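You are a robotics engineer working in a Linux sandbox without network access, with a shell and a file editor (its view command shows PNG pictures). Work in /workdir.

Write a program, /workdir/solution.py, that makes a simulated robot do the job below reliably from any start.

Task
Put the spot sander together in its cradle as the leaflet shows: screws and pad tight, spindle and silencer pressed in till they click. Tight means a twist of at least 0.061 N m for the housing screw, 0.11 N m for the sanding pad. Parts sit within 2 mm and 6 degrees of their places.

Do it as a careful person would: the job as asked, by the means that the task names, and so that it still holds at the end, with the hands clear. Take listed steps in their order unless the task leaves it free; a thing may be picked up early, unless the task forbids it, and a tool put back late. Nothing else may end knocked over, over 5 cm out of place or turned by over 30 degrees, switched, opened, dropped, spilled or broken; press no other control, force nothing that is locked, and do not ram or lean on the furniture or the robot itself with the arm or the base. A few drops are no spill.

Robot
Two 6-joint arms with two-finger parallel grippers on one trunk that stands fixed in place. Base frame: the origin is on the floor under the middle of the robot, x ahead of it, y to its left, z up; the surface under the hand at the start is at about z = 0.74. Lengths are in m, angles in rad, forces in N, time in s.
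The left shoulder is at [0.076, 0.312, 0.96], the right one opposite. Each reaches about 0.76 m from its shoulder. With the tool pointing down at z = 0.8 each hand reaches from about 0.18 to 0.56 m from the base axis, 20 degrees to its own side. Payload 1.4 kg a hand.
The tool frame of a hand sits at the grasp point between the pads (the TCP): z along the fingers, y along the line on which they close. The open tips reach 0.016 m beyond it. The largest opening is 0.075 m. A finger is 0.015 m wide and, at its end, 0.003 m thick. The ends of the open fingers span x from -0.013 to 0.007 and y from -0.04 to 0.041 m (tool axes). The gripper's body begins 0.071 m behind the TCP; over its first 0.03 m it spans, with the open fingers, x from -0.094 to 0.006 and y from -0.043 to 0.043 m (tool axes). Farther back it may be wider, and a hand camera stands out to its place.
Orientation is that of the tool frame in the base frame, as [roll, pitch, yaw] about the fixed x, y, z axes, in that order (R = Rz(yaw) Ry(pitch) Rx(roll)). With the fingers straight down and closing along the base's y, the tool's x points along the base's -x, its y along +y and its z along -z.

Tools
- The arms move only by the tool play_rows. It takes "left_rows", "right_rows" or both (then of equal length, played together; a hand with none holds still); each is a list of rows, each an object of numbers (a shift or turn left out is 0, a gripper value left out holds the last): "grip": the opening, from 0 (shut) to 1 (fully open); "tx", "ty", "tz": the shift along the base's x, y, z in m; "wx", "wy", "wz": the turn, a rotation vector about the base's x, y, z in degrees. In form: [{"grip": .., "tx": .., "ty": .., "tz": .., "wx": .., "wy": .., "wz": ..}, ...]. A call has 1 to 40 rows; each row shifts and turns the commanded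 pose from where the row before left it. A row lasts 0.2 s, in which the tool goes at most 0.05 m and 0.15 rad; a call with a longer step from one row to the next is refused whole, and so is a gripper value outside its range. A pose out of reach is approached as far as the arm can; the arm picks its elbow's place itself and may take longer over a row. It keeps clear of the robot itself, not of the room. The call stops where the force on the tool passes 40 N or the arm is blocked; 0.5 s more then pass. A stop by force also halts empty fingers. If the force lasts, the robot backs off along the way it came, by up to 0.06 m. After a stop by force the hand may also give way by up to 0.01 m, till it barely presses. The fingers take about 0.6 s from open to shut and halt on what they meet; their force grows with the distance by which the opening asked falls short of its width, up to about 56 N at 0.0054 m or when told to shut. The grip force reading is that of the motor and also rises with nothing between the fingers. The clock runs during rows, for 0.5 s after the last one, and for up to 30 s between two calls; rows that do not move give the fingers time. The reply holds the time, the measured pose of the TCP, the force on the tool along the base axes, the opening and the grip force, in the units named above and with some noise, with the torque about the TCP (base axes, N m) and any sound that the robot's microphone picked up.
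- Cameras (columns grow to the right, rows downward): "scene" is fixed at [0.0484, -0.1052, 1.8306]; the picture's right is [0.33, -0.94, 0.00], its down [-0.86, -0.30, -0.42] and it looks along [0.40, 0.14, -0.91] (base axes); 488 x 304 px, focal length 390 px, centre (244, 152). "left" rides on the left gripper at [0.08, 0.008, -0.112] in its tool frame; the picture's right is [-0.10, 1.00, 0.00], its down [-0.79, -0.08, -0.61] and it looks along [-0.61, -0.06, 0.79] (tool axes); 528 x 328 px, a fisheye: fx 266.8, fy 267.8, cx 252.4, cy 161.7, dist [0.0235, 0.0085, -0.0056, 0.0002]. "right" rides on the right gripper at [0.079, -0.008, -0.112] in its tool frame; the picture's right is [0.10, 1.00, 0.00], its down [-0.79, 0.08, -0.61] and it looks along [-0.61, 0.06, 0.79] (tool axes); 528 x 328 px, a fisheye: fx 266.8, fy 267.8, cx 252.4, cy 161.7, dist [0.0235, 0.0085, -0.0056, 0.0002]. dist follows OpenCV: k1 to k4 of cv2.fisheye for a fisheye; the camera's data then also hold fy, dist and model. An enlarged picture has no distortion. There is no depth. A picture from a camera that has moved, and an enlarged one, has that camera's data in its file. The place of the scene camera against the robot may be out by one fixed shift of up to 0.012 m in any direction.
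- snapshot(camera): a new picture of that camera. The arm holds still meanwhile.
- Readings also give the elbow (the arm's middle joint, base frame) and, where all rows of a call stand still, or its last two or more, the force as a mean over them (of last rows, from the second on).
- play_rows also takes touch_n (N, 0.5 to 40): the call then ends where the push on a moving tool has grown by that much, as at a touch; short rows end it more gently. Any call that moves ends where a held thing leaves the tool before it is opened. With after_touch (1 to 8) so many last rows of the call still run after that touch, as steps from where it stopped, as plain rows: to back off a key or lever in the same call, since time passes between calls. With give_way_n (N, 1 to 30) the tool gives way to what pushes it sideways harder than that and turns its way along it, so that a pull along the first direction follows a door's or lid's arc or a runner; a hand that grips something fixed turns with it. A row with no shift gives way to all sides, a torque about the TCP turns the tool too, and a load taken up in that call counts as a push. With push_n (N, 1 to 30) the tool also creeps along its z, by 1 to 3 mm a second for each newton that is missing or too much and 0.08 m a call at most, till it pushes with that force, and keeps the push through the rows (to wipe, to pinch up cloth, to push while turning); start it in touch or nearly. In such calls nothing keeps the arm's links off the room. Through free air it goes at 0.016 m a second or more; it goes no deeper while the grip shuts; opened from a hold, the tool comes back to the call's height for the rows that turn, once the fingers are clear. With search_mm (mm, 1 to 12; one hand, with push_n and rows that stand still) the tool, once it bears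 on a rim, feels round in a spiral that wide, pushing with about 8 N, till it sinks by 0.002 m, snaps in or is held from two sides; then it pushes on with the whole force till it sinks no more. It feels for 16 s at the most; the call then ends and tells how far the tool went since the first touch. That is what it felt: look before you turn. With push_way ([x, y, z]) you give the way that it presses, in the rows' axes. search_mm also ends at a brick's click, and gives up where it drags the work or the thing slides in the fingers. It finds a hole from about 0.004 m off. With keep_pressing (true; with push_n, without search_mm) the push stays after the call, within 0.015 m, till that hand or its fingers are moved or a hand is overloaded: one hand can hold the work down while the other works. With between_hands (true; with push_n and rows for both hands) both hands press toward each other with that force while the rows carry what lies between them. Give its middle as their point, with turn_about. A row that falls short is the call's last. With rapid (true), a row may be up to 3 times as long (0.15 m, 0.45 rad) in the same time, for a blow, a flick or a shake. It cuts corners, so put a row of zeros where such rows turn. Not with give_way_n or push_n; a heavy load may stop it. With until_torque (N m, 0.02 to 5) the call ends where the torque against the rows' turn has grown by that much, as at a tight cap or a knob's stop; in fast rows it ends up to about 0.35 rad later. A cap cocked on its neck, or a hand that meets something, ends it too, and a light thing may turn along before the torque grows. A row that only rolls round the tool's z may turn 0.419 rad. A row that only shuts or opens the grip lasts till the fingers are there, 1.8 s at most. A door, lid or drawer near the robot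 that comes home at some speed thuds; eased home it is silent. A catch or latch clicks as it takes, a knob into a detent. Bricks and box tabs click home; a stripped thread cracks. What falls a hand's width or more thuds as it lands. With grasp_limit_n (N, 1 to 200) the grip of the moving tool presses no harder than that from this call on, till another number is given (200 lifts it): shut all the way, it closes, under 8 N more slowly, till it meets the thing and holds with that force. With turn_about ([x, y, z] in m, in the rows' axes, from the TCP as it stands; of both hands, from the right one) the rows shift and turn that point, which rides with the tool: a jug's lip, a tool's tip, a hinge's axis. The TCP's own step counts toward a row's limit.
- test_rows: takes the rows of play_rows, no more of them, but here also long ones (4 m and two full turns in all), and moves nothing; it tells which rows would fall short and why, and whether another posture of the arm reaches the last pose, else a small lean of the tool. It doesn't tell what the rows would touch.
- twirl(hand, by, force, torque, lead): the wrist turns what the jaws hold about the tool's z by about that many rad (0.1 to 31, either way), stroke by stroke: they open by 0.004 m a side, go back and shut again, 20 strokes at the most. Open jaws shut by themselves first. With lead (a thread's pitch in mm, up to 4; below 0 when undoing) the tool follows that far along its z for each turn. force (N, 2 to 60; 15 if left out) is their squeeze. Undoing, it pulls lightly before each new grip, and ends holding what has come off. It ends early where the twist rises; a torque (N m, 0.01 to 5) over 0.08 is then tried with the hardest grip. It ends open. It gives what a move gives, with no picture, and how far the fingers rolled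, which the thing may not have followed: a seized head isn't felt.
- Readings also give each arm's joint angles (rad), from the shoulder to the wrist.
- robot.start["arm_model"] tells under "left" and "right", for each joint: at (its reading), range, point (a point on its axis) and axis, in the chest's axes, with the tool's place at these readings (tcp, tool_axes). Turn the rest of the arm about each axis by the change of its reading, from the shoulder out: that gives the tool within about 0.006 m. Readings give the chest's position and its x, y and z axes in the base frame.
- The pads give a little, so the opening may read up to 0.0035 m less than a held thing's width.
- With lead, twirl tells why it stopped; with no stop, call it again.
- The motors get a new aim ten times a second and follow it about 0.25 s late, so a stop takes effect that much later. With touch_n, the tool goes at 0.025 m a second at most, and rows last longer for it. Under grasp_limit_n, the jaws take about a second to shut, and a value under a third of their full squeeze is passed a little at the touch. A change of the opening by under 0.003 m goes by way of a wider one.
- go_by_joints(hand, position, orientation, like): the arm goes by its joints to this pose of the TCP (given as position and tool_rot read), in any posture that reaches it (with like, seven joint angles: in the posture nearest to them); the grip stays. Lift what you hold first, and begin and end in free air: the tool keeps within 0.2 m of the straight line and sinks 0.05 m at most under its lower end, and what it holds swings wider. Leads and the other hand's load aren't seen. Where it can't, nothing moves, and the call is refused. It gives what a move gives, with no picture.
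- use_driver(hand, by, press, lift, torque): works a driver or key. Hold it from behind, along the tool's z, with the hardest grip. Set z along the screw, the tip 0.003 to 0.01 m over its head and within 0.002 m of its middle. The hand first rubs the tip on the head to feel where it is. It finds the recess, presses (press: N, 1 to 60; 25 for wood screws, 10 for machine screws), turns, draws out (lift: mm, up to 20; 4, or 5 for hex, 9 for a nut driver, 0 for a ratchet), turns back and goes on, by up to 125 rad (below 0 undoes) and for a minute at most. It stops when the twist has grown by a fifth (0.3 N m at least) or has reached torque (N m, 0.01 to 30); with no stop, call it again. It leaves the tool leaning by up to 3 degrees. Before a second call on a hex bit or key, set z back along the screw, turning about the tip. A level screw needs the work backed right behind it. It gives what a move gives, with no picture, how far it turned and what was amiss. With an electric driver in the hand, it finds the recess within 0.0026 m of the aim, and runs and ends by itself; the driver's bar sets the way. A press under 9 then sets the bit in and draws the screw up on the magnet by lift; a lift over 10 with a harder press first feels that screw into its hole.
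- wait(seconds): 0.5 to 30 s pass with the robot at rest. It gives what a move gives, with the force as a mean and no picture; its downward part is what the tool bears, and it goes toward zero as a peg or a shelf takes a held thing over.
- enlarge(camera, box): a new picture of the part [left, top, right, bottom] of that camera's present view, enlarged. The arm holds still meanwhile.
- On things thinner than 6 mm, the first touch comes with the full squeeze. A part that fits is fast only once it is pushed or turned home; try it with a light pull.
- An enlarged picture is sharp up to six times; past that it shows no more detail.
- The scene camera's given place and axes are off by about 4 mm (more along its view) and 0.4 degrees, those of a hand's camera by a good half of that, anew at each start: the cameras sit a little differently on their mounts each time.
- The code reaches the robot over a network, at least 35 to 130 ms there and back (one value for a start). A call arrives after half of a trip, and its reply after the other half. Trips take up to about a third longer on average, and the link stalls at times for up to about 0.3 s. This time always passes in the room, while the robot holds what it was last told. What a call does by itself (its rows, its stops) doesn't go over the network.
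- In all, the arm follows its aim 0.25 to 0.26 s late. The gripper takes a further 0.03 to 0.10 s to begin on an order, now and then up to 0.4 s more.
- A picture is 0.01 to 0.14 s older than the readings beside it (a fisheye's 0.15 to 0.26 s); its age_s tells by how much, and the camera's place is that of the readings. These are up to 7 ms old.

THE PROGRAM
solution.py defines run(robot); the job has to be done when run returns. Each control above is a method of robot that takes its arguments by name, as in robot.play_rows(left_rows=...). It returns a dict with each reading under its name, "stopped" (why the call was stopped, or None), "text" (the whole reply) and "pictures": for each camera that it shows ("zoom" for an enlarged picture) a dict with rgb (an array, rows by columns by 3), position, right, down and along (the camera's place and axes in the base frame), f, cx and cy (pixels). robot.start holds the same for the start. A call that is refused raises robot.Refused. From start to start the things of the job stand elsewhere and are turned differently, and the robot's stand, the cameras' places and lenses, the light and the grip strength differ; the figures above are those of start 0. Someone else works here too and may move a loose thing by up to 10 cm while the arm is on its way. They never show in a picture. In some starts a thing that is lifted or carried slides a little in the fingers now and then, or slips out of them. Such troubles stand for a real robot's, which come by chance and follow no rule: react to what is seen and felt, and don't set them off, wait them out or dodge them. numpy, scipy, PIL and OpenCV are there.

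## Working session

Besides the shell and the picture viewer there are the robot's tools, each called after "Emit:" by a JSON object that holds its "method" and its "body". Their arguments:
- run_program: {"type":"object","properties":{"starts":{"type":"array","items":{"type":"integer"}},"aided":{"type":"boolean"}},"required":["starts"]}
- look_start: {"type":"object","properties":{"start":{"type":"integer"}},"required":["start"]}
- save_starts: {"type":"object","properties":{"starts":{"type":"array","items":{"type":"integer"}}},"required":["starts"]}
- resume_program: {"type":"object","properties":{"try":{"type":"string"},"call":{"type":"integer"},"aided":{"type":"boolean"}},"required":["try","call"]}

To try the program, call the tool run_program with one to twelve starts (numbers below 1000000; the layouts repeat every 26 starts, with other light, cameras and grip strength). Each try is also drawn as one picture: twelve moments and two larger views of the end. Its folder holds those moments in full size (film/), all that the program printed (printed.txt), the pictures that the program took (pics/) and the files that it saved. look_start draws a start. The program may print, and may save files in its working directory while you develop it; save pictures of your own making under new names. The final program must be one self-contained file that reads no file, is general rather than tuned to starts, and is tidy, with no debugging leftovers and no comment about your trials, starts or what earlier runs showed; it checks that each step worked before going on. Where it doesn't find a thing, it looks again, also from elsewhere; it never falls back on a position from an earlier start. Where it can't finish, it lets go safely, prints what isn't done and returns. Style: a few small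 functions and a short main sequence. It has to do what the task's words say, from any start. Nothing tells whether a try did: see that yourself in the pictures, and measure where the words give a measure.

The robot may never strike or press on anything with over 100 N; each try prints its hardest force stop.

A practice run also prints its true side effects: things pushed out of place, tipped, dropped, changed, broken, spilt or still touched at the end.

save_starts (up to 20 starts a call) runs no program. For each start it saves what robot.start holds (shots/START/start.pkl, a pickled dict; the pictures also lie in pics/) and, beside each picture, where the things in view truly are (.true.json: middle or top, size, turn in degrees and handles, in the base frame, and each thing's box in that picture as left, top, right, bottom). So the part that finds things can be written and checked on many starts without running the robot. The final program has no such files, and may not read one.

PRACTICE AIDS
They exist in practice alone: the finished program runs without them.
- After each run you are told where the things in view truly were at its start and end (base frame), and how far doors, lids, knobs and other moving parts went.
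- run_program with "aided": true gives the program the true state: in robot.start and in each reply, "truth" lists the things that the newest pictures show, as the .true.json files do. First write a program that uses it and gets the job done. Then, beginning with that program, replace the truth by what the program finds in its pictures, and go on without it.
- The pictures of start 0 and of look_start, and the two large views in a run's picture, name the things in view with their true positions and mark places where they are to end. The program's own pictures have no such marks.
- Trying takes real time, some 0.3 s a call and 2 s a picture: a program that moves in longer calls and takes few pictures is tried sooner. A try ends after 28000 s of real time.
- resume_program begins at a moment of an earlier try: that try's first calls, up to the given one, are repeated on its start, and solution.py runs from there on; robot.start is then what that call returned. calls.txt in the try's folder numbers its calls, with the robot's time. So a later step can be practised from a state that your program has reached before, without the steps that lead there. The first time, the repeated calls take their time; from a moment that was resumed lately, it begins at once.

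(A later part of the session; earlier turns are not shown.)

```bash
cd /workdir; cat src/h_hands.py src/i_steps.py
```

```text
# ---------------------------------------------------------------- picking up and setting down

def best_grasp(bench, part, onward=True):
    """The arm and the grasp that suit where the part is, and onward also where it goes."""
    eases = [bench.pick_ease(arm, part) for arm in bench.arms]
    if onward:
        eases = [both(ease, bench.goal_ease(arm, part)) if ease.max() > -np.inf else ease for arm, ease in zip(bench.arms, eases)]
    k, i, j = np.unravel_index(np.argmax(eases), np.shape(eases))
    return bench.arms[k], part.grasps[i, j], np.max(eases)


def pick(bench, arm, part, grasp):
    """Takes a part; returns False, and leaves it, if a close look shows it so far off that the grasp needs a new thought."""
    bench.park(bench.other(arm))
    bench.travel(arm, shifted(part.T @ grasp, hover(part) * UP), min(part.hold.width + OPENING + 0.003, WIDEST))
    planned = part.T
    if not bench.locate(arm, part, 0.018):
        raise Trouble(f'the {part.name} is not where it was')
    off = gap(planned @ grasp, part.T @ grasp)
    log('   located', fmt(off))
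    if np.linalg.norm(off[:3]) > 0.008 or np.linalg.norm(off[3:]) > 7 * DEG:
        return False
    close_on(bench, arm, part, grasp)
    rise, rack = 0.015, part.rack
    if rack:
        rise += (part.goal[2, 3] + part.seat.depth if rack.thing is bench.cradle else rack.thing.shape.high[2]) - part.T[2, 3]
    arm.held, arm.in_hand, part.rack = part, squared(part, inv(arm.T) @ part.T), None
    log('   width', arm.width * 1e3, 'in hand err', fmt(gap(inv(grasp), arm.in_hand)[:3]))
    arm.rise(max(rise, 0.015))
    see_held(bench, arm, play=0.3 if rack else 1.5)
    return True


def close_on(bench, arm, part, grasp):
    """Comes down and grips a part. In a rack, which shows just where the fingers are, it does so until they are right."""
    for high in (hover(part) - 0.014, 0, 0):
        if not arm.settle(part.T @ grasp, max(high, 0.01)):
            raise Trouble(f'the hand does not get to the {part.name}')
        arm.grip(0, grasp_limit_n=part.hold.force)
        gripped = abs(arm.width - part.hold.width + 1.5 * MM) < 2.5 * MM and arm.width > part.hold.width / 2
        if part.rack:
            bench.locate(arm, part, 0.006)
        if gripped and (not part.rack or np.linalg.norm(gap(part.T @ grasp, arm.T)[:3]) < 2.8 * MM):
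            return
        if not part.rack:
            break
        log('   regrip', arm.width * 1e3, fmt(gap(part.T @ grasp, arm.T)))
        arm.grip(min(part.hold.width + OPENING, WIDEST))
    raise Trouble(f'the fingers missed the {part.name}')


def squared(part, in_hand):
    """A part's pose in the tool frame once the pads have centred it and set it square."""
    R = rot(np.cross(in_hand[:3, 2], unit(in_hand[:3, 2] * [1, 0, 1]))) @ in_hand[:3, :3]
    if part.shape is VANE or not part.period:
        side = np.sign(R[1, 1]) if part.period else -1 if R[0, 2] > 0 else 1
        R = np.array([np.cross([0, side, 0], R[:, 2]), [0, side, 0], R[:, 2]]).T
    grip = part.hold.low * UP
    return pose(carry(in_hand, grip) * [1, 0, 1] - R @ grip, R)


def see_held(bench, arm, view=None, play=0.3):
    """Measures how the part sits in the fingers. It may have slid down, or turned between the pads."""
    part, T = arm.held, arm.T @ arm.in_hand
    view = view or bench.look(arm, carry(T, part.shape.middle), part.shape.radius + 0.008, part)
    if len(view.edges(part.group, T)) < 15:
        return
    closing, axis = arm.T[:3, 1], T[:3, 2]
    to_foot = np.eye(6)
    to_foot[:3, 3:] = np.cross(axis * part.hold.low, np.eye(3)).T
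    fits = []
    for play, slide, swing, reach in ((play, 0.5 if part.shape in (SCREW, VANE) else 1.5, 1.5, 0.004), (2, 4, 6, 0.012)):
        cov = doubt((play, play, slide), 0.4)
        cov[3:, 3:] += (swing * DEG) ** 2 * (np.outer(closing, closing) + np.outer(axis, axis) * (part.shape is not VANE))
        fits.append(search(view, part.group, T, to_foot @ cov @ to_foot.T, reach, enough=0.6))
        if fits[-1].match > 0.55:
            break
    found = fits[-1] if fits[-1].match > fits[0].match + 0.08 else fits[0]
    if play > 1 or VERBOSE: log('   held', [round(float(f.match), 2) for f in fits], fmt(gap(arm.in_hand, inv(arm.T) @ found.T)))
    if found.match < 0.35:
        raise Trouble(f'the {part.name} does not show in the fingers')
    arm.in_hand = inv(arm.T) @ found.T


def let_go(bench, arm):
    """Opens the fingers a little and draws them up, clear of the part."""
    part = arm.held
    arm.held = None
    arm.go(arm.T)
    arm.grip(min(part.hold.width + 0.006, WIDEST))
    arm.rise(hover(part) + 0.01, 0.01)


def better_place(bench, arm):
    """A free place on the table for the held part, from where a hand can take it on to its seat."""
    part, obstacles = arm.held, bench.obstacles()
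    own = shifted(part.rests[0], -carry(part.rests[0], part.shape.middle) * [1, 1, 0])
    spots = np.array([flat(x, y) for x in np.arange(-0.19, 0.13, 0.02) for y in np.arange(-0.4, 0.41, 0.02)])
    ring = np.array([(*polar(part.shape.radius * k, a), 0.01, 0) for a in range(0, 360, 30) for k in (0.5, 1)])
    room = clearance(spots, ring, obstacles, 0.035)
    chosen = []
    for k in np.argsort(-room + 0.02 * np.abs(spots[:, 1, 3])):
        if room[k] > 0.012 and all(np.linalg.norm(spots[k, :2, 3] - T[:2, 3]) > 0.045 for T in chosen):
            chosen.append(spots[k])
    places = np.array([T @ flat(yaw=a * DEG) @ own for T in chosen[:24] for a in range(0, 360, 12)])
    ease = hold_ease(arm, places @ inv(arm.in_hand), part.hold.width, 0.03, obstacles)
    places, ease = places[ease > -np.inf], ease[ease > -np.inf]
    if not len(places):
        raise Trouble(f'there is no room for the {part.name}')
    onward = np.full(len(places), -9.0)
    for other in bench.arms:
        goal = bench.goal_ease(other, part)
        if goal.max() > -np.inf:
            able = goal > goal.max() - 0.8
            onward = np.maximum(onward, both(reach_ease(other, places[:, None] @ part.grasps[able], 0.03), goal[able]).max(1))
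    best = []
    for k in np.argsort(-both(ease, onward))[:30:3]:
        part.place = places[k]
        best.append((both(ease[k], max(best_grasp(bench, part)[2], -9)), k))
        if best[-1][0] > 0.6:
            break
    log('   better place', best, fp(places[max(best)[1]]))
    return places[max(best)[1]]


def set_down(bench, arm):
    part, place = arm.held, better_place(bench, arm)
    T = place @ inv(arm.in_hand)
    bench.travel(arm, shifted(T, 0.02 * UP))
    arm.go(shifted(T, -0.005 * UP), step=0.004)
    part.place = shifted(place, (arm.T[:3, 3] - T[:3, 3]) * [1, 1, 0])
    let_go(bench, arm)


def choose_twin(bench, first, second):
    """Of two loose parts that are alike, lets the first be the one that is easier to take to its seat."""
    ease = best_grasp(bench, first)[2]
    first.place, second.place = second.place, first.place
    if best_grasp(bench, first)[2] < ease:
        first.place, second.place = second.place, first.place


def fetch(bench, part):
    """Takes a part with a hold that suits its seat, if need be by way of another place; returns the arm."""
    relays = 0
    for _ in range(8):
        arm, grasp, ease = best_grasp(bench, part)
        direct = ease > -np.inf
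        if direct and not relays and not part.home:
            at_seat = any_turn(part, bench.seat_ease(arm, part, part.goal @ part.grasps))[(part.grasps == grasp).all((2, 3))].max()
            direct = at_seat > max(bench.goal_ease(other, part).max() for other in bench.arms) - 0.45
        log('#####', part.name, arm.hand, 'ease', ease, 'direct', direct, 'lean', lean_of(grasp))
        if not direct:
            arm, grasp, ease = best_grasp(bench, part, onward=False)
        if ease == -np.inf:
            break
        if pick(bench, arm, part, grasp):
            if direct:
                return arm
            set_down(bench, arm)
            relays += 1
    raise Trouble(f'no hand can take the {part.name} to its seat')


# ---------------------------------------------------------------- putting a part in

def choose_seat(bench, arm, poses):
    """Of the poses on its mate that are as good as each other, gives the held part the one that suits the hold."""
    part = arm.held
    ease = bench.seat_ease(arm, part, part.seat.mate.T @ poses @ inv(arm.in_hand))
    part.seat = part.seat._replace(pose=poses[ease.argmax()])
    log('   seat ease', ease.max(), 'heading', head_of(over_seat(arm, 0)), 'lean', lean_of(over_seat(arm, 0)))


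def see_both(bench, arm):
    """Looks at the held part and at its mate in one picture; returns the nudge that would take the part home."""
    part, mate = arm.held, arm.held.seat.mate
    T = arm.T @ arm.in_hand
    low, high = np.array([*part.goal[:2, 3] * 0.7, max(part.goal[2, 3] - 0.03, 0.02)]), carry(T, part.shape.high * UP)
    view = bench.sight(arm, (low + high) / 2, max(0.058, np.linalg.norm(high - low) / 2 + part.shape.high[0]))
    found = bench.refit(view, mate, bench.sander(), mate.play)
    if found.match > 0.4:
        mate.sits = level(inv(mate.seat.mate.T) @ found.T, mate.sits[2, 3])
    view.blockers = [b for b in view.blockers if b[0] is not part.shape] + [(t.shape, t.T, 0.3 * MM) for t in bench.sander()]
    if part.shape is not VANE or (arm.T @ arm.in_hand)[2, 3] > part.goal[2, 3] + part.seat.depth + MM:
        see_held(bench, arm, view)
    return gap(arm.T @ arm.in_hand, part.goal)


def outward(arm):
    """The level directions away from the shoulder and across."""
    a = arm.model.true_joints(arm.q)[0]
    return np.array([[np.cos(a), np.sin(a), 0], [-np.sin(a), np.cos(a), 0]])


def over_seat(arm, height, aside=(0, 0)):
    """The tool's pose with the held part that high over its goal, and that far outward and across."""
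    return shifted(arm.held.goal, height * UP + aside @ outward(arm)) @ inv(arm.in_hand)


def align(bench, arm, aside, fine):
    """Brings the held part over its seat, and leaves in the arm's lead what it took to get it there."""
    height = arm.held.seat.depth + 5 * MM
    for k in range(7):
        aims = arm.drop(over_seat(arm, height, aside), fine=fine)
        arm.move(aims, 0.02)
        see_both(bench, arm)
        T = over_seat(arm, height, aside)
        miss = gap(arm.T @ arm.in_hand, T @ arm.in_hand)
        out, across = outward(arm) @ miss[:3]
        log('   miss out %.2f across %.2f z %.1f' % (out / MM, across / MM, miss[2] / MM), miss[3:] / DEG, fine, (arm.lead * 1e3).round())
        coarse, fine = not fine, abs(arm.change_for(T)[0]) < 0.006
        done = fine and abs(across) < 0.35 * MM and abs(out) < 1.2 * MM and abs(miss[2]) < 2.5 * MM and np.abs(miss[3:]).max() < 1.7 * DEG
        aim = aims[-1] + arm.change_for(T, fine) * (0.8 if coarse else 0.6) * ([0, 1, 1, 1, 0, 0] if done else 1)
        if coarse and fine:
            aim[0] = arm.q[0]
        arm.lead += aim - arm.aim_for(T)
        if done:
            break


LANDINGS = np.array([(-1, 0.2), (-2, 0.2), (-1, 0), (0, 0.2), (-2.5, 0.6), (-1.5, -0.3), (-0.5, 0.9), (-1.5, -0.6)]) * MM


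def feel_in(bench, arm):
    """Lowers the held part until it has entered its seat, and tells how high over its goal it then is.

    A part pressed on a rim slides most easily outward, so it lands a little inward and is swept across the mouth.
    """
    depth, stop = arm.held.seat.depth, arm.held.seat.stop
    for k, aside in enumerate(LANDINGS):
        align(bench, arm, aside, k > 0)
        arm.go(*[over_seat(arm, depth - down * MM, aside) for down in range(-4, 6)])
        for nudge in range(3):
            miss = see_both(bench, arm)
            (out, across), inside = outward(arm) @ miss[:3], depth + miss[2]
            log('   down', nudge, 'out %.2f across %.2f' % (out / MM, across / MM), 'in by %.1f' % (inside / MM), miss[3:] / DEG)
            if inside > min(1.8 * MM, 0.55 * (depth - stop)) and np.hypot(out, across) < 1.1 * MM + 0.15 * inside:
                return -miss[2]
            if nudge == 2 or abs(across) > 1.2 * MM or out < -1.6 * MM:
                break
            if nudge == 0 and (out > 0.3 * MM or inside < -0.3 * MM):
                arm.shove((min(inside, 0) - 2 * MM) * UP + (out + 2.5 * MM) * (out > 0) * outward(arm)[0], 0.001)
            else:
                arm.wiggle(0.03 if inside > MM else 0.02)
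        if inside > 2 * MM:
            arm.rise(inside + 0.008, 0.005)
    raise Trouble(f'the {arm.held.name} does not go in')


def slide_home(bench, arm, height):
    """Lowers a part that has entered its seat to where it is let go, or as far as it will go."""
    depth, stop = arm.held.seat.depth, arm.held.seat.stop
    near = 0.7 * MM
    for extra in np.array([3, 3, 6, 6, 9]) * MM:
        if height < stop + near:
            return
        if near > 0.7 * MM:
            arm.wiggle(0.025)
        arm.go(*[over_seat(arm, h) for h in np.arange(height - 0.012, stop, -0.012)], over_seat(arm, stop - extra), step=0.004)
        miss = see_both(bench, arm)
        log('   home', extra / MM, 'out %.2f across %.2f' % tuple(outward(arm) @ miss[:3] / MM), 'height %.1f' % (-miss[2] / MM), miss[3:] / DEG)
        height, near = -miss[2], np.clip((depth - stop) / 3, 1.6 * MM, 3 * MM)


def click_home(bench, arm):
    """Presses the held part down, ever harder, until it clicks."""
    q = arm.aim_for(over_seat(arm, 0))
    for force in (4, 8, 12, 16, 22):
        if not arm.clicked:
            arm.press(q, force)
    arm.move([q], 0.015)
    log('   clicked', arm.clicked, fmt(gap(arm.T @ arm.in_hand, arm.held.goal)))
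    if not arm.clicked:
        raise Trouble(f'the {arm.held.name} does not click')


def check_seat(bench, arm, part):
    """Looks for a part in or on its seat. It then sits there, or stands on the cradle to be taken again; tells whether it showed."""
    seat, rest = part.seat, part.seat.stop * (part.seat.fast == 'thread')
    was = part.T if part.sits is not None else shifted(part.goal, rest * UP)
    part.sits, part.rack = None, Rack(bench.cradle, was)
    view = bench.sight(arm, (carry(was, part.shape.high * UP) + 0.03 * UP) / 2, 0.06 + part.shape.high[0] / 2 + 0.1 * was[2, 3])
    found = bench.refit(view, part, bench.sander() + [part], doubt((0.5, 0.5, 3), (2, 2, 4)), 0.004)
    for height in np.arange(0, seat.depth + 0.004, 0.006) if found.match < 0.6 else ():
        part.rack = Rack(bench.cradle, shifted(part.goal, height * UP))
        other = bench.refit(view, part, bench.sander() + [part], doubt(3, (5, 5, 8)), 0.008)
        found = other if other.match > found.match + 0.08 else found
    off = gap(part.goal, found.T)
    log('   result', found.match, found.count, fmt(off))
    part.rack = Rack(bench.cradle, found.T) if found.match > 0.45 else None
    high = off[2] > rest + (2.5 if part.shape is VANE or seat.fast == 'click' else 1.3) * MM
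    if part.rack and not high and np.hypot(*off[:2]) < 1.8 * MM and np.hypot(*off[3:5]) < 3 * DEG:
        part.sits = level(inv(seat.mate.T) @ found.T, seat.pose[2, 3] + off[2] * (seat.fast == 'thread'))
        part.rack = None
    return found.match > 0.45


def put_in(bench, arm):
    """Takes the held part to its seat, lets it go there and looks how it sits."""
    part, lead = arm.held, arm.lead.copy()
    choose_seat(bench, arm, np.array([slot @ flat(yaw=a) for slot in bench.free_slots() for a in (0, np.pi)])
                if part in bench.vanes else part.seats())
    bench.travel(arm, over_seat(arm, part.seat.depth + 0.018))
    see_both(bench, arm)
    try:
        arm.clicked = False
        slide_home(bench, arm, feel_in(bench, arm))
        if part in bench.vanes:
            turn_rotor(bench, arm)
            arm.shove(3.5 * MM * unit((bench.rotor.T[:3, 3] - part.goal[:3, 3]) * [1, 1, 0]), 0.002)
        if part.seat.fast == 'click':
            click_home(bench, arm)
        let_go(bench, arm)
    finally:
        arm.lead = lead
    if not check_seat(bench, arm, part):
        raise Trouble(f'the {part.name} does not show in its seat')


# ---------------------------------------------------------------- turning the rotor, the screws and the pad

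def turn_rotor(bench, arm):
    """With a vane half in its slot, turns the rotor so that another slot is within reach, or last to its own place."""
    vane, rotor, slots = arm.held, bench.rotor, bench.free_slots(arm.held)
    axis, off = rotor.T[:3, 3], yaw_of(rotor.T) - yaw_of(rotor.goal)

    def worth(turn):
        poses = [rotor.T @ slot @ flat(yaw=a) for slot in slots for a in (0, np.pi)]
        ease = bench.seat_ease(arm, vane, turned(np.array([vane.goal, *poses]), axis, turn) @ inv(arm.in_hand))
        onward = ease[1:].max() if poses else -9 * abs(wrap(off + turn, rotor.period))
        return min(ease[0], 0.2) + min(onward, 0.2) - 0.3 * abs(turn)
    target = off + max(-wrap(off, 36 * DEG) + np.array([-36, 0, 36]) * DEG, key=worth)
    for _ in range(4):
        turn = wrap(target - yaw_of(rotor.T) + yaw_of(rotor.goal))
        log('   rotor off', wrap(yaw_of(rotor.T) - yaw_of(rotor.goal)) / DEG, 'turn', turn / DEG, fp(rotor.T))
        if abs(turn) < (5 if slots else 2) * DEG:
            return
        T = over_seat(arm, vane.seat.stop)
        arm.go(*[turned(T, axis, a) for a in np.linspace(0, turn + 5 * DEG * np.sign(turn), 10)], turned(T, axis, turn))
        rotor.sits = rotor.sits @ flat(yaw=turn)
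        see_both(bench, arm)


def strokes_for(bench, part):
    """The ways to turn a part clockwise at one hold, each as the arm, its lean and the tool's poses in the part's frame."""
    ways, obstacles = [], bench.obstacles(part)
    for arm in bench.arms:
        able = hold_ease(arm, level(part.goal, part.goal[2, 3]) @ part.grasps, part.hold.width, part.seat.stop + 0.012, obstacles,
                         part.goal[2, 3] + part.hold.low + 3 * MM) > -0.6
        for lean, row, grasps in zip(LEANS, able, part.grasps):
            for first in np.nonzero(row & ~np.roll(row, 1))[0]:
                ways.append((arm, lean, np.roll(grasps, -first, 0)[:np.argmin(np.roll(row, -first))][::-1]))
    if not any(len(way[2]) > 5 for way in ways):
        raise Trouble(f'no hand can turn the {part.name}')
    return ways


def height_of(bench, arm, part):
    """Measures how high a threaded part still stands."""
    if not check_seat(bench, arm, part) or part.sits is None:
        raise Trouble(f'the {part.name} does not stand in its thread')
    return part.T[2, 3] - part.goal[2, 3]


def stroke(bench, arm, part, grasps, force, torque=None):
    """Grips a threaded part and turns it, up to a torque if one is given, and goes back with open fingers.
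    Returns how far the fingers turned it, and whether the torque stopped them."""
    height, width = part.T[2, 3] - part.goal[2, 3], min(part.hold.width + 0.008, WIDEST)
    poses = level(part.T, part.T[2, 3] + max(2.3 * MM - height, 0) * (part.shape is SCREW)) @ grasps
    if np.linalg.norm(gap(arm.T, poses[0])[3:]) > 0.2 or np.linalg.norm(gap(arm.T, poses[0])[:3]) > 0.03:
        bench.park(bench.other(arm))
        bench.travel(arm, shifted(poses[0], 0.015 * UP), width)
    arm.settle(poses[0], 0.012, (1.5 if torque else 2) * MM, 3)
    arm.grip(0, grasp_limit_n=force)
    start, stopped, gripped = arm.T, '', abs(arm.width - part.hold.width + MM) < 2.5 * MM
    if gripped:
        aims = arm.aims_along(shifted(poses, -MM * UP))[[*range(0, len(poses) - 1, 1 if torque else 3), -1, -1]]
        stopped = arm.play([forward(arm.hand, q) for q in aims], **{'until_torque': torque} if torque else {'rapid': True})
    done = np.argmin([np.linalg.norm(gap(T, arm.T)[3:]) for T in poses])
    log('   stroke', force, torque, fmt(gap(poses[0], start)), 'w %.1f' % (arm.width * 1e3), 'turned', done * 4, 'off', (carry(arm.T @ inv(grasps[done]), [0, 0, part.hold.low]) - carry(part.T, [0, 0, part.hold.low])) * 1e3, stopped[:60])
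    arm.grip(width)
    back = shifted(poses[[*range(done, 0, -4), 0]], 0.013 * UP)
    arm.play([forward(arm.hand, arm.aim_for(T)) for T in (shifted(poses[done], 0.006 * UP), back[0], *back)], rapid=True)
    return done * (HEADINGS[1] - HEADINGS[0]), 'torque grew' in stopped


def screw_down(bench, part, light, hard, torque):
    """Runs a threaded part down with a light grip; then, with a hard one, until that torque has twice stopped it at once."""
    ways = strokes_for(bench, part)
    arm, _, grasps = max(ways, key=lambda way: len(way[2]) - 8 * abs(way[1]))
    log('##### screw down', part.name, arm.hand, len(grasps) * 4, 'lean', lean_of(grasps[0]))
    height, idle = part.T[2, 3] - part.goal[2, 3], 0
    while height > 0.5 * MM and idle < 3:
        turn = 0
        for _ in range(8):
            turn += stroke(bench, arm, part, grasps, light)[0]
            if turn > min(height / MM, 2.5) * np.pi * 0.8:
                break
        before, height = height, height_of(bench, arm, part)
        truths(bench, part.name, 'spindle')
        idle = idle + 1 if before - height < 0.1 * MM else 0
    if height > 1.5 * MM:
        raise Trouble(f'the {part.name} does not run down')
    arm, _, grasps = max(ways, key=lambda way: min(len(way[2]), 20) - 20 * abs(way[1]))
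    spare = max(len(grasps) - 24, 0) // 2
    log('   tighten', arm.hand, len(grasps) * 4, 'lean', lean_of(grasps[0]))
    stops = 0
    for _ in range(24):
        turn, stopped = stroke(bench, arm, part, grasps[spare:len(grasps) - spare], hard, torque)
        stops = stops + 1 if stopped and turn < 40 * DEG else 0 if turn >= 40 * DEG else stops
        if VERBOSE or stopped: height_of(bench, arm, part); truths(bench, part.name, 'spindle')
        if stops == 2 and height_of(bench, arm, part) < 1.5 * MM:
            return
    raise Trouble(f'the {part.name} does not come tight')
```

```bash
cd /workdir; cat src/g_bench.py src/k_main.py; cat tools/dev.py tools/x9.py
```

```text
# ---------------------------------------------------------------- the bench with its parts, and both arms

def at(x, y, z, degrees=0):
    return flat(x * MM, y * MM, z * MM, degrees * DEG)


def level(T, z=0.0):
    return flat(*T[:2, 3], z, yaw_of(T))


def resting(T, rest):
    """A measured pose, put at the height and the tilt of that rest."""
    return flat(*T[:2, 3], rest[2, 3], yaw_of(T @ inv(rest))) @ pose(R=rest[:3, :3])


AHEAD = np.array([0.5, 0.0, TABLE])
SLOTS = [at(*polar(12.4, a), 2, a) for a in range(0, 360, 72)]


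class Bench:
    """The things and both arms. Until the cradle is found, the bench frame stands straight ahead of the robot."""

    def __init__(self, robot):
        self.robot = robot
        self.arms = [Arm(robot, hand, -AHEAD) for hand in ('left', 'right')]
        self.busy = self.arms[0]
        self.cradle = cradle = Thing('cradle', CRADLE, place=np.eye(4))
        self.trunk = Thing('trunk', TRUNK, place=flat(*-AHEAD[:2]))
        self.racks = vanes, screws, pads = Thing('vane rack', VANE_RACK), Thing('screw rack', SCREW_RACK), Thing('pad rack', PAD_RACK)
        self.leaflet = Thing('leaflet', LEAFLET)
        self.fixtures = [cradle, self.trunk, *self.racks, Thing('key', HEX_KEY, rack=Rack(pads, np.eye(4))), self.leaflet]
        self.head = head = Part('head', HEAD, 360, 0, None, seat(cradle, np.eye(4), 0), (0.5, 0.7))
        self.bronze = Part('bronze plate', BRONZE_PLATE, 360, 2, hold(56, 2.2), seat(head, at(0, 0, 38), 34))
        self.rotor = Part('rotor', ROTOR, 72, 1, hold(32, 12), seat(self.bronze, at(0, 0, 6, -90), 2), (0.6, 4))
        self.cylinder = Part('cylinder', CYLINDER, 360, 2.4, hold(56, 10), seat(head, at(0, 0, 46), 26))
        self.vanes = [Part('vane', VANE, 180, 0, hold(2.9, 11.5, 20), seat(self.rotor, slot, 20, 11), (1, 2),
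                           Rack(vanes, at(0, y, 7)), headings=(0, np.pi)) for slot, y in zip(SLOTS, VANE_PLACES)]
        self.grey = Part('grey plate', GREY_PLATE, 360, 1, hold(56, 2.2), seat(head, at(0, 0, 66), 6))
        self.bearings = [Part('first bearing', BEARING, 0, 0.3, hold(28, 4.4), seat(head, at(0, 0, 35), 3, 1)),
                         Part('second bearing', BEARING, 0, 0.3, hold(28, 4.4), seat(self.grey, at(0, 0, 3), 5, 2.5))]
        self.housing = Part('housing', HOUSING, 360, 2.3, hold(36, 46, 50), seat(head, at(0, 0, 38), 36), (0.4, 1))
        self.screws = [Part('screw', SCREW, 0, 0.1, hold(8, 48.5), seat(self.housing, at(*hole, -6.2), 50, 5.2, 'thread'),
                            rack=Rack(screws, at(0, y, 9))) for hole, y in zip(SCREW_HOLES, SCREW_PLACES)]
        self.spindle = Part('spindle', SPINDLE, 0, 2, hold(40, 67, 50), seat(self.housing, at(0, 0, -3.9), 59.5, 2, 'click'),
                            rests=[lying(76.2, 38, 14)], leans=np.arange(-102, 103, 6) * DEG, inset=5 * MM)
        self.silencer = Part('silencer', SILENCER, 0, 0.3, hold(13.9, 18), seat(head, at(*SILENCER_HOLE, 28.7), 8, 1.5, 'click'),
                             rack=Rack(screws, at(0, -2, 36)))
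        self.pad = Part('pad', PAD, 0, 0.4, hold(62, 17), seat(self.spindle, at(0, 0, 68), 8, 6, 'thread'), rack=Rack(pads, at(0, 45, 36)))
        self.parts = [head, self.bearings[0], self.bronze, self.rotor, self.cylinder, *self.vanes, self.grey, self.bearings[1],
                      self.housing, *self.screws, self.spindle, self.silencer, self.pad]
        head.sits = head.seat.pose

    def centre_on(self, p):
        """Moves the bench frame to that point of the table."""
        self.trunk.place = shifted(self.trunk.place, -p)
        for arm in self.arms:
            arm.model.base[:] -= p

    def free_slots(self, *taken):
        taken = [vane.seat.pose for vane in self.vanes if vane.sits is not None or vane in taken]
        return [slot for slot in SLOTS if all(np.linalg.norm(gap(slot, T)[:3]) > 5 * MM for T in taken)]

    def standing_in(self, rack):
        return [rack] + [part for part in self.parts if part.rack and part.rack.thing is rack]

    def other(self, arm):
        return self.arms[arm is self.arms[0]]

    def obstacles(self, *left_out):
        left_out += tuple(arm.held for arm in self.arms)
        return [(t.shape, t.T) for t in self.fixtures + self.parts if t.T is not None and t not in left_out]

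    def sander(self):
        """The cradle and what is fitted in it so far."""
        return [self.cradle] + [p for p in self.parts if p.sits is not None]

    def travel(self, arm, goal, width=None):
        self.busy, balls = arm, hand_balls(max(arm.width, width or 0))
        if arm.held:
            own = arm.held.balls()
            balls = np.vstack([balls, np.c_[carry(arm.in_hand, own[:, :3]), own[:, 3]]])
        up, down = route(arm, goal, balls, self.obstacles() + self.other(arm).limbs())
        if arm.go(*up, *up[-1:], *down[:1], *down, width=width) or np.linalg.norm(gap(arm.T, goal)[:3]) > 0.035:
            arm.aim = forward(arm.hand, arm.aim_for(arm.T))
            raise Trouble(f'the {arm.hand} arm was stopped on its way')

    def park(self, arm):
        side = 1 if arm.hand == 'left' else -1
        T = tool(np.array([0.29, 0.35 * side, 0.94]) + arm.model.base, 0.2 * side, 10 * DEG)
        if np.linalg.norm(gap(arm.T, T)[:3]) > 0.03:
            self.travel(arm, T)

    def look(self, arm, p, radius, *subjects):
        """A view in which all but the subjects block the sight."""
        view = arm.look(p, radius)
        things = self.obstacles(*subjects) + self.other(arm).body()
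        things += [(a.held.shape, a.T @ a.in_hand) for a in self.arms if a.held and a.held not in subjects]
        view.blockers += [(shape, T, 1.5 * MM) for shape, T in things]
        return view

    def viewpoint(self, arm, p, distance, offset=0.0, lean=10 * DEG):
        """The tool pose nearest to that lean from which the camera has p in sight, clear of the fingers."""
        for lean in np.arange(lean, 60 * DEG, 4 * DEG):
            T = tool((0, 0, 0), arm.bearing(p) + offset, lean)
            T = shifted(T, p - carry(T @ arm.lens, [0, -distance * np.sin(12 * DEG), distance * np.cos(12 * DEG)]))
            while clearance(T[None], hand_balls(WIDEST), self.obstacles())[0] < 0.015 or T[2, 3] < 0.04:
                T = shifted(T, 0.01 * UP)
            if arm.slack(T) > 0.16:
                break
        return T

    def sight_on(self, arm, things, p, radius, reach, cov=np.zeros((6, 6))):
        """Corrects the arm by a look at things that stand together, the first of them at a place known to cov.
        Returns the view, placed where they show it to be."""
        base = things[0]
        for wider in (1, 1.5):
            view = self.look(arm, np.array(p), radius * wider, *things)
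            group, fits = [(t.shape, inv(base.T) @ t.T) for t in things], []
            for farther in (1, 2.5):
                fits.append(search(view, group, base.T, doubt(10, min(150 * reach * farther, 4)), reach * farther, enough=0.65))
                if fits[-1].match > 0.62:
                    break
            found = max(fits, key=lambda found: found.match)
            if found.match > 0.42:
                seen_from = inv(found.T) @ view.T
                base.place = arm.learn(view, found, base.T, cov)
                arm.pin(view, base.T @ seen_from)
                return view
        raise Trouble(f'the {base.name} is out of sight')

    def sight(self, arm, p=(0, -0.005, 0.04), radius=0.075, reach=0.008):
        return self.sight_on(arm, self.sander(), p, radius, reach)

    def refit(self, view, part, among, cov, reach=0):
        """Measures in such a view how one of those things stands, with all that sits on it."""
        others, own = view.blockers, [t for t in among if t is part or t.sits is not None and t.seat.mate is part]
        group = [(t.shape, inv(part.T) @ t.T) for t in own]
        view.blockers = [b for b in others if b[0] is not part.shape] + [(t.shape, t.T, 0.3 * MM) for t in among if t not in own]
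        found = search(view, group, part.T, cov, reach, enough=0.6) if reach else fit([view], group, part.T, cov, (6, 4, 3, 2))
        view.blockers = others
        return found

    def locate(self, arm, part, reach):
        """Measures where a part stands in its rack, or lies within reach of where it was; tells whether it showed."""
        if part.rack:
            return self.locate_in_rack(arm, part, reach)
        middle = carry(part.T, part.shape.middle)
        view = self.look(arm, middle, part.shape.radius + reach + 0.004, part)
        fits = []
        for turn in (0, 8, -8, 16, -16) if part.T[2, 2] < 0.9 else (0,):
            fits.append(search(view, part.group, turned(part.T, middle, turn * DEG), doubt(10, (3, 3, 10)), reach, part.period, 0.7))
            if fits[-1].match > 0.6:
                break
        found = max(fits, key=lambda found: found.match)
        if found.match > 0.5:
            part.place = arm.learn(view, found, resting(found.T, part.T), doubt((100, 100, 0.2), (0.2, 0.2, 90)))
        return found.match > 0.5

    def locate_in_rack(self, arm, part, reach):
        rack, top = part.rack.thing, carry(part.T, part.shape.high * UP * 0.7)
        if rack is self.cradle:
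            view = self.sight(arm, (top + 0.03 * UP) / 2, 0.07 + part.shape.high[0] / 2)
            found = self.refit(view, part, self.sander() + [part], doubt(2, (3, 3, 5)), 0.005)
        else:
            view = self.sight_on(arm, self.standing_in(rack), top, 0.055, reach, doubt((3, 3, 0.1), (0.1, 0.1, 0.5)))
            found = self.refit(view, part, self.standing_in(rack), doubt((0.6, 0.6, 0.15), 2), 0.0025)
        log('   in rack', found.match, fmt(gap(part.T, found.T)), fp(rack.T))
        if found.match > 0.4:
            part.rack = Rack(rack, inv(rack.T) @ found.T)
        return found.match > 0.4

    def seat_ease(self, arm, part, tools):
        """How easily the arm takes the part in with the tool at these poses, which are for the part fully home."""
        floor = part.goal[2, 3] + part.seat.stop + part.hold.low + 3 * MM
        rise = part.seat.depth - part.seat.stop + 0.012
        ease = hold_ease(arm, shifted(tools, part.seat.stop * UP), part.hold.width, rise, self.obstacles(part), floor)
        return ease - np.maximum(np.arccos(np.minimum(-tools[..., 2, 2], 1)) - 20 * DEG, 0)

    def goal_ease(self, arm, part):
        if part in self.vanes:
            return np.max([any_turn(part, self.seat_ease(arm, part, self.rotor.T @ slot @ part.grasps)) for slot in self.free_slots()], 0)
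        return any_turn(part, self.seat_ease(arm, part, part.goal @ part.grasps))

    def pick_ease(self, arm, part):
        tools, obstacles = part.T @ part.grasps, self.obstacles(part)
        ease = hold_ease(arm, tools, part.hold.width, 0.03, obstacles)
        able = ease > -np.inf
        cameras = carry(shifted(tools[able], hover(part) * UP), [arm.lens[:3, 3]])[:, 0]
        top = carry(part.T, part.shape.middle) + UP * (part.shape.high[2] - part.shape.middle[2]) * part.T[2, 2]
        ease[able] -= 2 * hidden_from(top, cameras, [(shape, T, 0.4 * part.hold.width * (top[2] < 0.025)) for shape, T in obstacles])
        return ease


def hover(part):
    """How far over its grasp the hand stands to look at a part."""
    return (part.shape.high[2] - part.hold.low + 0.02) if part.T is None or part.T[2, 2] > 0.9 else 0.045


# ---------------------------------------------------------------- the job

TRIES = 8


def get_ready(bench):
    """Learns where the hands truly are, and finds everything."""
    find_cradle(bench)
    find_leaflet(bench)
    for arm in bench.arms:
        bench.park(arm)
        arm.find_fingers()
    for arm in bench.arms:
        calibrate(bench, arm, [(0, 15, 0.33)], 0.13, 0.06)
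    survey(bench, bench.racks + tuple(part for part in bench.parts if part.hold and not part.rack))
    for arm in bench.arms:
        calibrate(bench, arm, [(-35, 20, 0.22), (35, 20, 0.22)], 0.09, 0.02)
    choose_twin(bench, *bench.bearings)


def calibrate(bench, arm, views, radius, reach):
    bench.park(bench.other(arm))
    for offset, lean, distance in views:
        bench.travel(arm, bench.viewpoint(arm, 0.03 * UP, distance, offset * DEG, lean * DEG))
        bench.sight(arm, radius=radius, reach=reach)


def look_from(bench, part, T):
    """Brings the nearer hand to where it sees a part that stands at T; returns that arm."""
    p = carry(T, part.shape.middle)
    arm = max(bench.arms, key=lambda arm: -abs(arm.bearing(p)))
    bench.park(bench.other(arm))
    bench.travel(arm, bench.viewpoint(arm, p, 0.2), WIDEST)
    return arm


def recover(bench, part):
    """After a mishap: takes the hands clear, lays a loose part down for a new hold, or finds out where the part has got to."""
    arm = bench.busy
    near = arm.T[:3, 3] * [1, 1, 0]
    if not arm.held:
        arm.grip(min(part.hold.width + OPENING, WIDEST))
    arm.rise(0.025 + (part.seat.depth if arm.held else hover(part)), 0.008)
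    if arm.held:
        return None if part.home else set_down(bench, arm)
    if part.sits is not None or np.hypot(*near[:2] - part.goal[:2, 3]) < 0.06:
        if check_seat(bench, look_from(bench, part, part.goal), part):
            return
    if part.home:
        part.rack = part.home
        if bench.locate(look_from(bench, part, part.T), part, 0.015):
            return
    part.rack = None
    survey(bench, [part], near)


def persist(bench, part, step):
    """Does a step on a part until the step tells that it has worked."""
    trouble = None
    for _ in range(TRIES):
        try:
            if trouble:
                recover(bench, part)
            trouble = None
            if step():
                return
        except Trouble as found:
            trouble = found
            log('TROUBLE', trouble)
    raise trouble or Trouble(f'the {part.name} does not sit in its seat')


def mount(bench, part):
    def step():
        if part.sits is None:
            put_in(bench, next((arm for arm in bench.arms if arm.held), None) or fetch(bench, part))
        return part.sits is not None
    persist(bench, part, step)


def tighten(bench, part, light, hard, torque):
    def step():
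        mount(bench, part)
        screw_down(bench, part, light, hard, torque)
        return True
    persist(bench, part, step)


def clear_hands(bench):
    for arm in bench.arms:
        with suppress(Trouble):
            if arm.held:
                arm.rise(arm.held.seat.depth + 0.02)
                set_down(bench, arm)
        with suppress(Trouble):
            arm.rise(0.03)
            bench.park(arm)


def steps_of(bench):
    """The leaflet's steps, each with its name."""
    steps = [('finding the parts', partial(get_ready, bench))]
    steps += [(f'fitting the {part.name}', partial(mount, bench, part)) for part in bench.parts[1:-3]]
    steps += [('tightening a screw', partial(tighten, bench, screw, 20, 56, 0.12)) for screw in bench.screws]
    steps += [(f'fitting the {part.name}', partial(mount, bench, part)) for part in bench.parts[-3:]]
    return steps + [('tightening the pad', partial(tighten, bench, bench.pad, 8, 12, 0.2))]


def run(robot):
    bench = Bench(robot)
    steps = steps_of(bench)
    try:
        while steps:
            steps[0][1]()
            steps.pop(0)
    except Trouble as trouble:
        print(f'Stopped, as {trouble}. Not done:', '; '.join(name for name, _ in steps))
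    clear_hands(bench)


# ---- development only
import pickle,time,os,base64,zlib,traceback
np.set_printoptions(precision=2,suppress=True,linewidth=200)
DATA=[];I4=np.eye(4);VERBOSE=False
LOG=open('log.txt','w');T0=time.time()
class Rec:
    n=0;truth={};last=None;t=0
    def __init__(s,r): s.r=r;s.start=r.start;s.Refused=r.Refused;s.see(r.start)
    def see(s,r):
        if r.get('truth'): Rec.truth=r['truth']
        Rec.t=r.get('time_s',Rec.t)
    def __getattr__(s,k):
        f=getattr(s.r,k)
        def g(**kw):
            if time.time()-T0>LIMIT: raise TimeoutError('watchdog')
            r=f(**kw);Rec.n+=1;s.see(r);Rec.last=r
            t=r.get('text','')
            odd=[l for l in t.split('\n') if l and not l.startswith(('stops so far','time_s','left_','right_','left joints allow','right joints allow','chest','truth','{','['))]
            if k not in('enlarge','snapshot') and odd: log('  !',' | '.join(odd)[:420])
            return r
        return g
def log(*a): LOG.write(f'{Rec.n} '+' '.join(str(round(float(x),2)) if isinstance(x,(float,np.floating)) else str(x) for x in a)+'\n');LOG.flush()
def fmt(d): return '['+' '.join('%.1f'%x for x in np.r_[d[:3]/MM,d[3:]/DEG])+']'
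def fp(T): return fmt(gap(I4,T))
def draw(view,items,name):
    im=view.rgb.copy()
    for group,T in items:
        s=view.edges(group,T)
        if len(s)<1: continue
        uv,n,sg=view.project(s,T);o,c=view.nearest_edges(uv,n,sg,2)
        for p,oo in zip(uv,o): cv2.circle(im,(int(p[0]*16),int(p[1]*16)),12,(0,255,0) if abs(oo)<1 else (255,0,255),-1,cv2.LINE_AA,4)
    cv2.putText(im,f'{Rec.n} {name}',(3,14),0,.5,(255,255,0),1)
    cv2.imwrite(f'o{Rec.n:04d}_{name}.jpg',im[...,::-1],[1,88])
_search=search
def search(view,group,T,*a,**k):
    f=_search(view,group,T,*a,**k)
    if getattr(view,'quiet',0): return f
    name=next((n for n,v in globals().items() if v is group[0][0]),'fingers')
    draw(view,[(group,f.T)],name)
    if f.match<.6 or VERBOSE: log('   see',name,f.match,f.count,fmt(gap(T,f.T)))
    return f
def origin(robot):
    if not robot.start.get('truth'): return None
    o=max((x['centre'] for x in robot.start['truth'] if x['name']=='housing screw'),key=lambda c:c[1])
    return np.array([o[0]+.025,o[1]+.2,.74])
def truths(b,*names):
    if getattr(b,'C',None) is None: return
    for x in Rec.truth:
        p=(np.array(x['centre'])-b.C)*1e3
        if np.hypot(*p[:2])<80 and any(n.split()[-1] in x['name'] for n in names): log('   TRUE',x['name'],p.round(),x['yaw'],x['tilt'])
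TRUE_NAMES={'bronze plate':'bronze end plate','rotor':'slotted rotor','cylinder':'motor cylinder','grey plate':'grey end plate','housing':'motor housing','first bearing':'ball bearing','second bearing':'ball bearing','spindle':'sander spindle'}
def errors(b,tr):
    o=[]
    for p in b.parts:
        if p.name in TRUE_NAMES and p.T is not None:
            c=carry(p.T,p.shape.middle);xs=[x for x in tr if x['name']==TRUE_NAMES[p.name]]
            if not xs: o.append(f'{p.name[:5]} notruth');continue
            x=min(xs,key=lambda x:np.linalg.norm((x['centre']-b.C-c)[:2]));d=(x['centre']-b.C-c)*1e3
            a=wrap((x['yaw']+(0 if p is b.rotor else 90))*DEG-yaw_of(p.T),p.period)/DEG if p.period else wrap((x['yaw']-90)*DEG-np.arctan2(p.T[1,2],p.T[0,2]))/DEG if p is b.spindle else 0
            o.append(f'{p.name[:5]} {d[0]:.0f},{d[1]:.0f},{a:.0f}')
    for r,t in zip(b.racks,((60,240),(-25,-300),(80,-290))):
        if r.T is not None: d=t-r.T[:2,3]*1e3;o.append(f'{r.name[:4]}R {d[0]:.0f},{d[1]:.0f},{yaw_of(r.T)/DEG:.0f}')
    log('ERRORS',' | '.join(o))
def save(b,name,k):
    th=b.fixtures+b.parts;ix=lambda t:next(i for i,x in enumerate(th) if x is t);rk=lambda r:r and (ix(r.thing),r.pose)
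    st=dict(C=b.C,n=Rec.n,k=k,busy=b.arms.index(b.busy),arms=[{**{k:v for k,v in a.__dict__.items() if k not in('robot','model','held')},'model':a.model.__dict__,'held':ix(a.held) if a.held else None} for a in b.arms],things=[dict(place=p.place,sits=p.sits,pose=p.seat.pose if p in b.parts else None,rack=rk(p.rack)) for p in th])
    pickle.dump(st,open(f's_{Rec.n:04d}_{k:02d}_{name}.pkl','wb'));log('== saved',k,name,'real',round(time.time()-T0),'sim',Rec.t)
def restore(robot):
    st=pickle.loads(zlib.decompress(base64.b64decode(STATE)));init=Arm.__init__
    def bare(s,robot,hand,base): s.robot=robot;s.hand=hand;s.model=Calibration(hand,base)
    Arm.__init__=bare;b=Bench(robot);Arm.__init__=init;b.C=st['C'];Rec.n=st['n'];th=b.fixtures+b.parts;b.busy=b.arms[st['busy']]
    for a,d in zip(b.arms,st['arms']):
        a.model.__dict__.update(d.pop('model'));a.__dict__.update(d)
        if a.held is not None: a.held=th[a.held]
    for p,d in zip(th,st['things']):
        p.place,p.sits,p.rack=d['place'],d['sits'],d['rack'] and Rack(th[d['rack'][0]],d['rack'][1])
        if d['pose'] is not None: p.seat=p.seat._replace(pose=d['pose'])
    return b,st['k']+1
STATE=None;LAST=99;LIMIT=4500
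def before(b,k): pass
def skip(st,k): return False
GO_ON=True
def trace(): return ' | '.join(l.strip() for l in traceback.format_exc().split('\n') if l.startswith('  File') or l[:1].strip())[-420:]
def job(robot):
    if STATE: b,first=restore(robot)
    else: b,first=Bench(robot),0;b.C=origin(robot)
    steps=steps_of(b)
    for k in range(first,min(len(steps),LAST+1)):
        if skip(start_no(robot),k): continue
        try:
            log('=====',k,steps[k][0]);before(b,k);steps[k][1]()
            if k==0 and b.C is not None: errors(b,robot.start['truth'])
            if k: truths(b,steps[k][0])
            save(b,steps[k][0].split()[-1],k)
        except TimeoutError: raise
        except Exception as t:
            log('FAILED',k,t,'' if isinstance(t,Trouble) else trace());print('failed:',k,t)
            if k<5 or k in (10,12,19,21) or not GO_ON: break
            clear_hands(b)
    clear_hands(b)
_from_above=from_above
def from_above(*a,**k):
    v=_from_above(*a,**k);cv2.imwrite(f'top{Rec.n:04d}.png',v.rgb[...,::-1]);DATA.append(('top',Rec.n,v.T.copy(),v.f,v.centre,a[1]));v.quiet=True
    return v
def lean_of(T): return np.arcsin(-T[2,0])/DEG
def head_of(T): return np.arctan2(-T[0,1],T[1,1])/DEG
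def start_no(robot): return int(os.getcwd().split('start')[-1].split('_')[0])
def guarded(f):
    def run(robot):
        robot=Rec(robot)
        try: f(robot)
        except Exception: log(trace())
        log('END real',round(time.time()-T0),'cpu',round(time.process_time()),'sim',Rec.t);pickle.dump(DATA,open('data.pkl','wb'))
    return run
_correct=Calibration.correct
def correct(s,q,camera,seen,known,cov):
    DATA.append(('learn',s.hand,Rec.n,q.copy(),s.lash.copy(),camera.copy(),seen.T,seen.cov,seen.match,known.copy(),cov,s.x.copy()))
    return _correct(s,q,camera,seen,known,cov)
Calibration.correct=correct
run=guarded(job)
TRIES=4;LIMIT=5400
def before(b,k):
    global TRIES,VERBOSE
    if k>=21: TRIES=2;VERBOSE=True
def skip(st,k): return st in (4,7,8,10) and (5<=k<=9 or 14<=k<=15 or 17<=k<=18)
```

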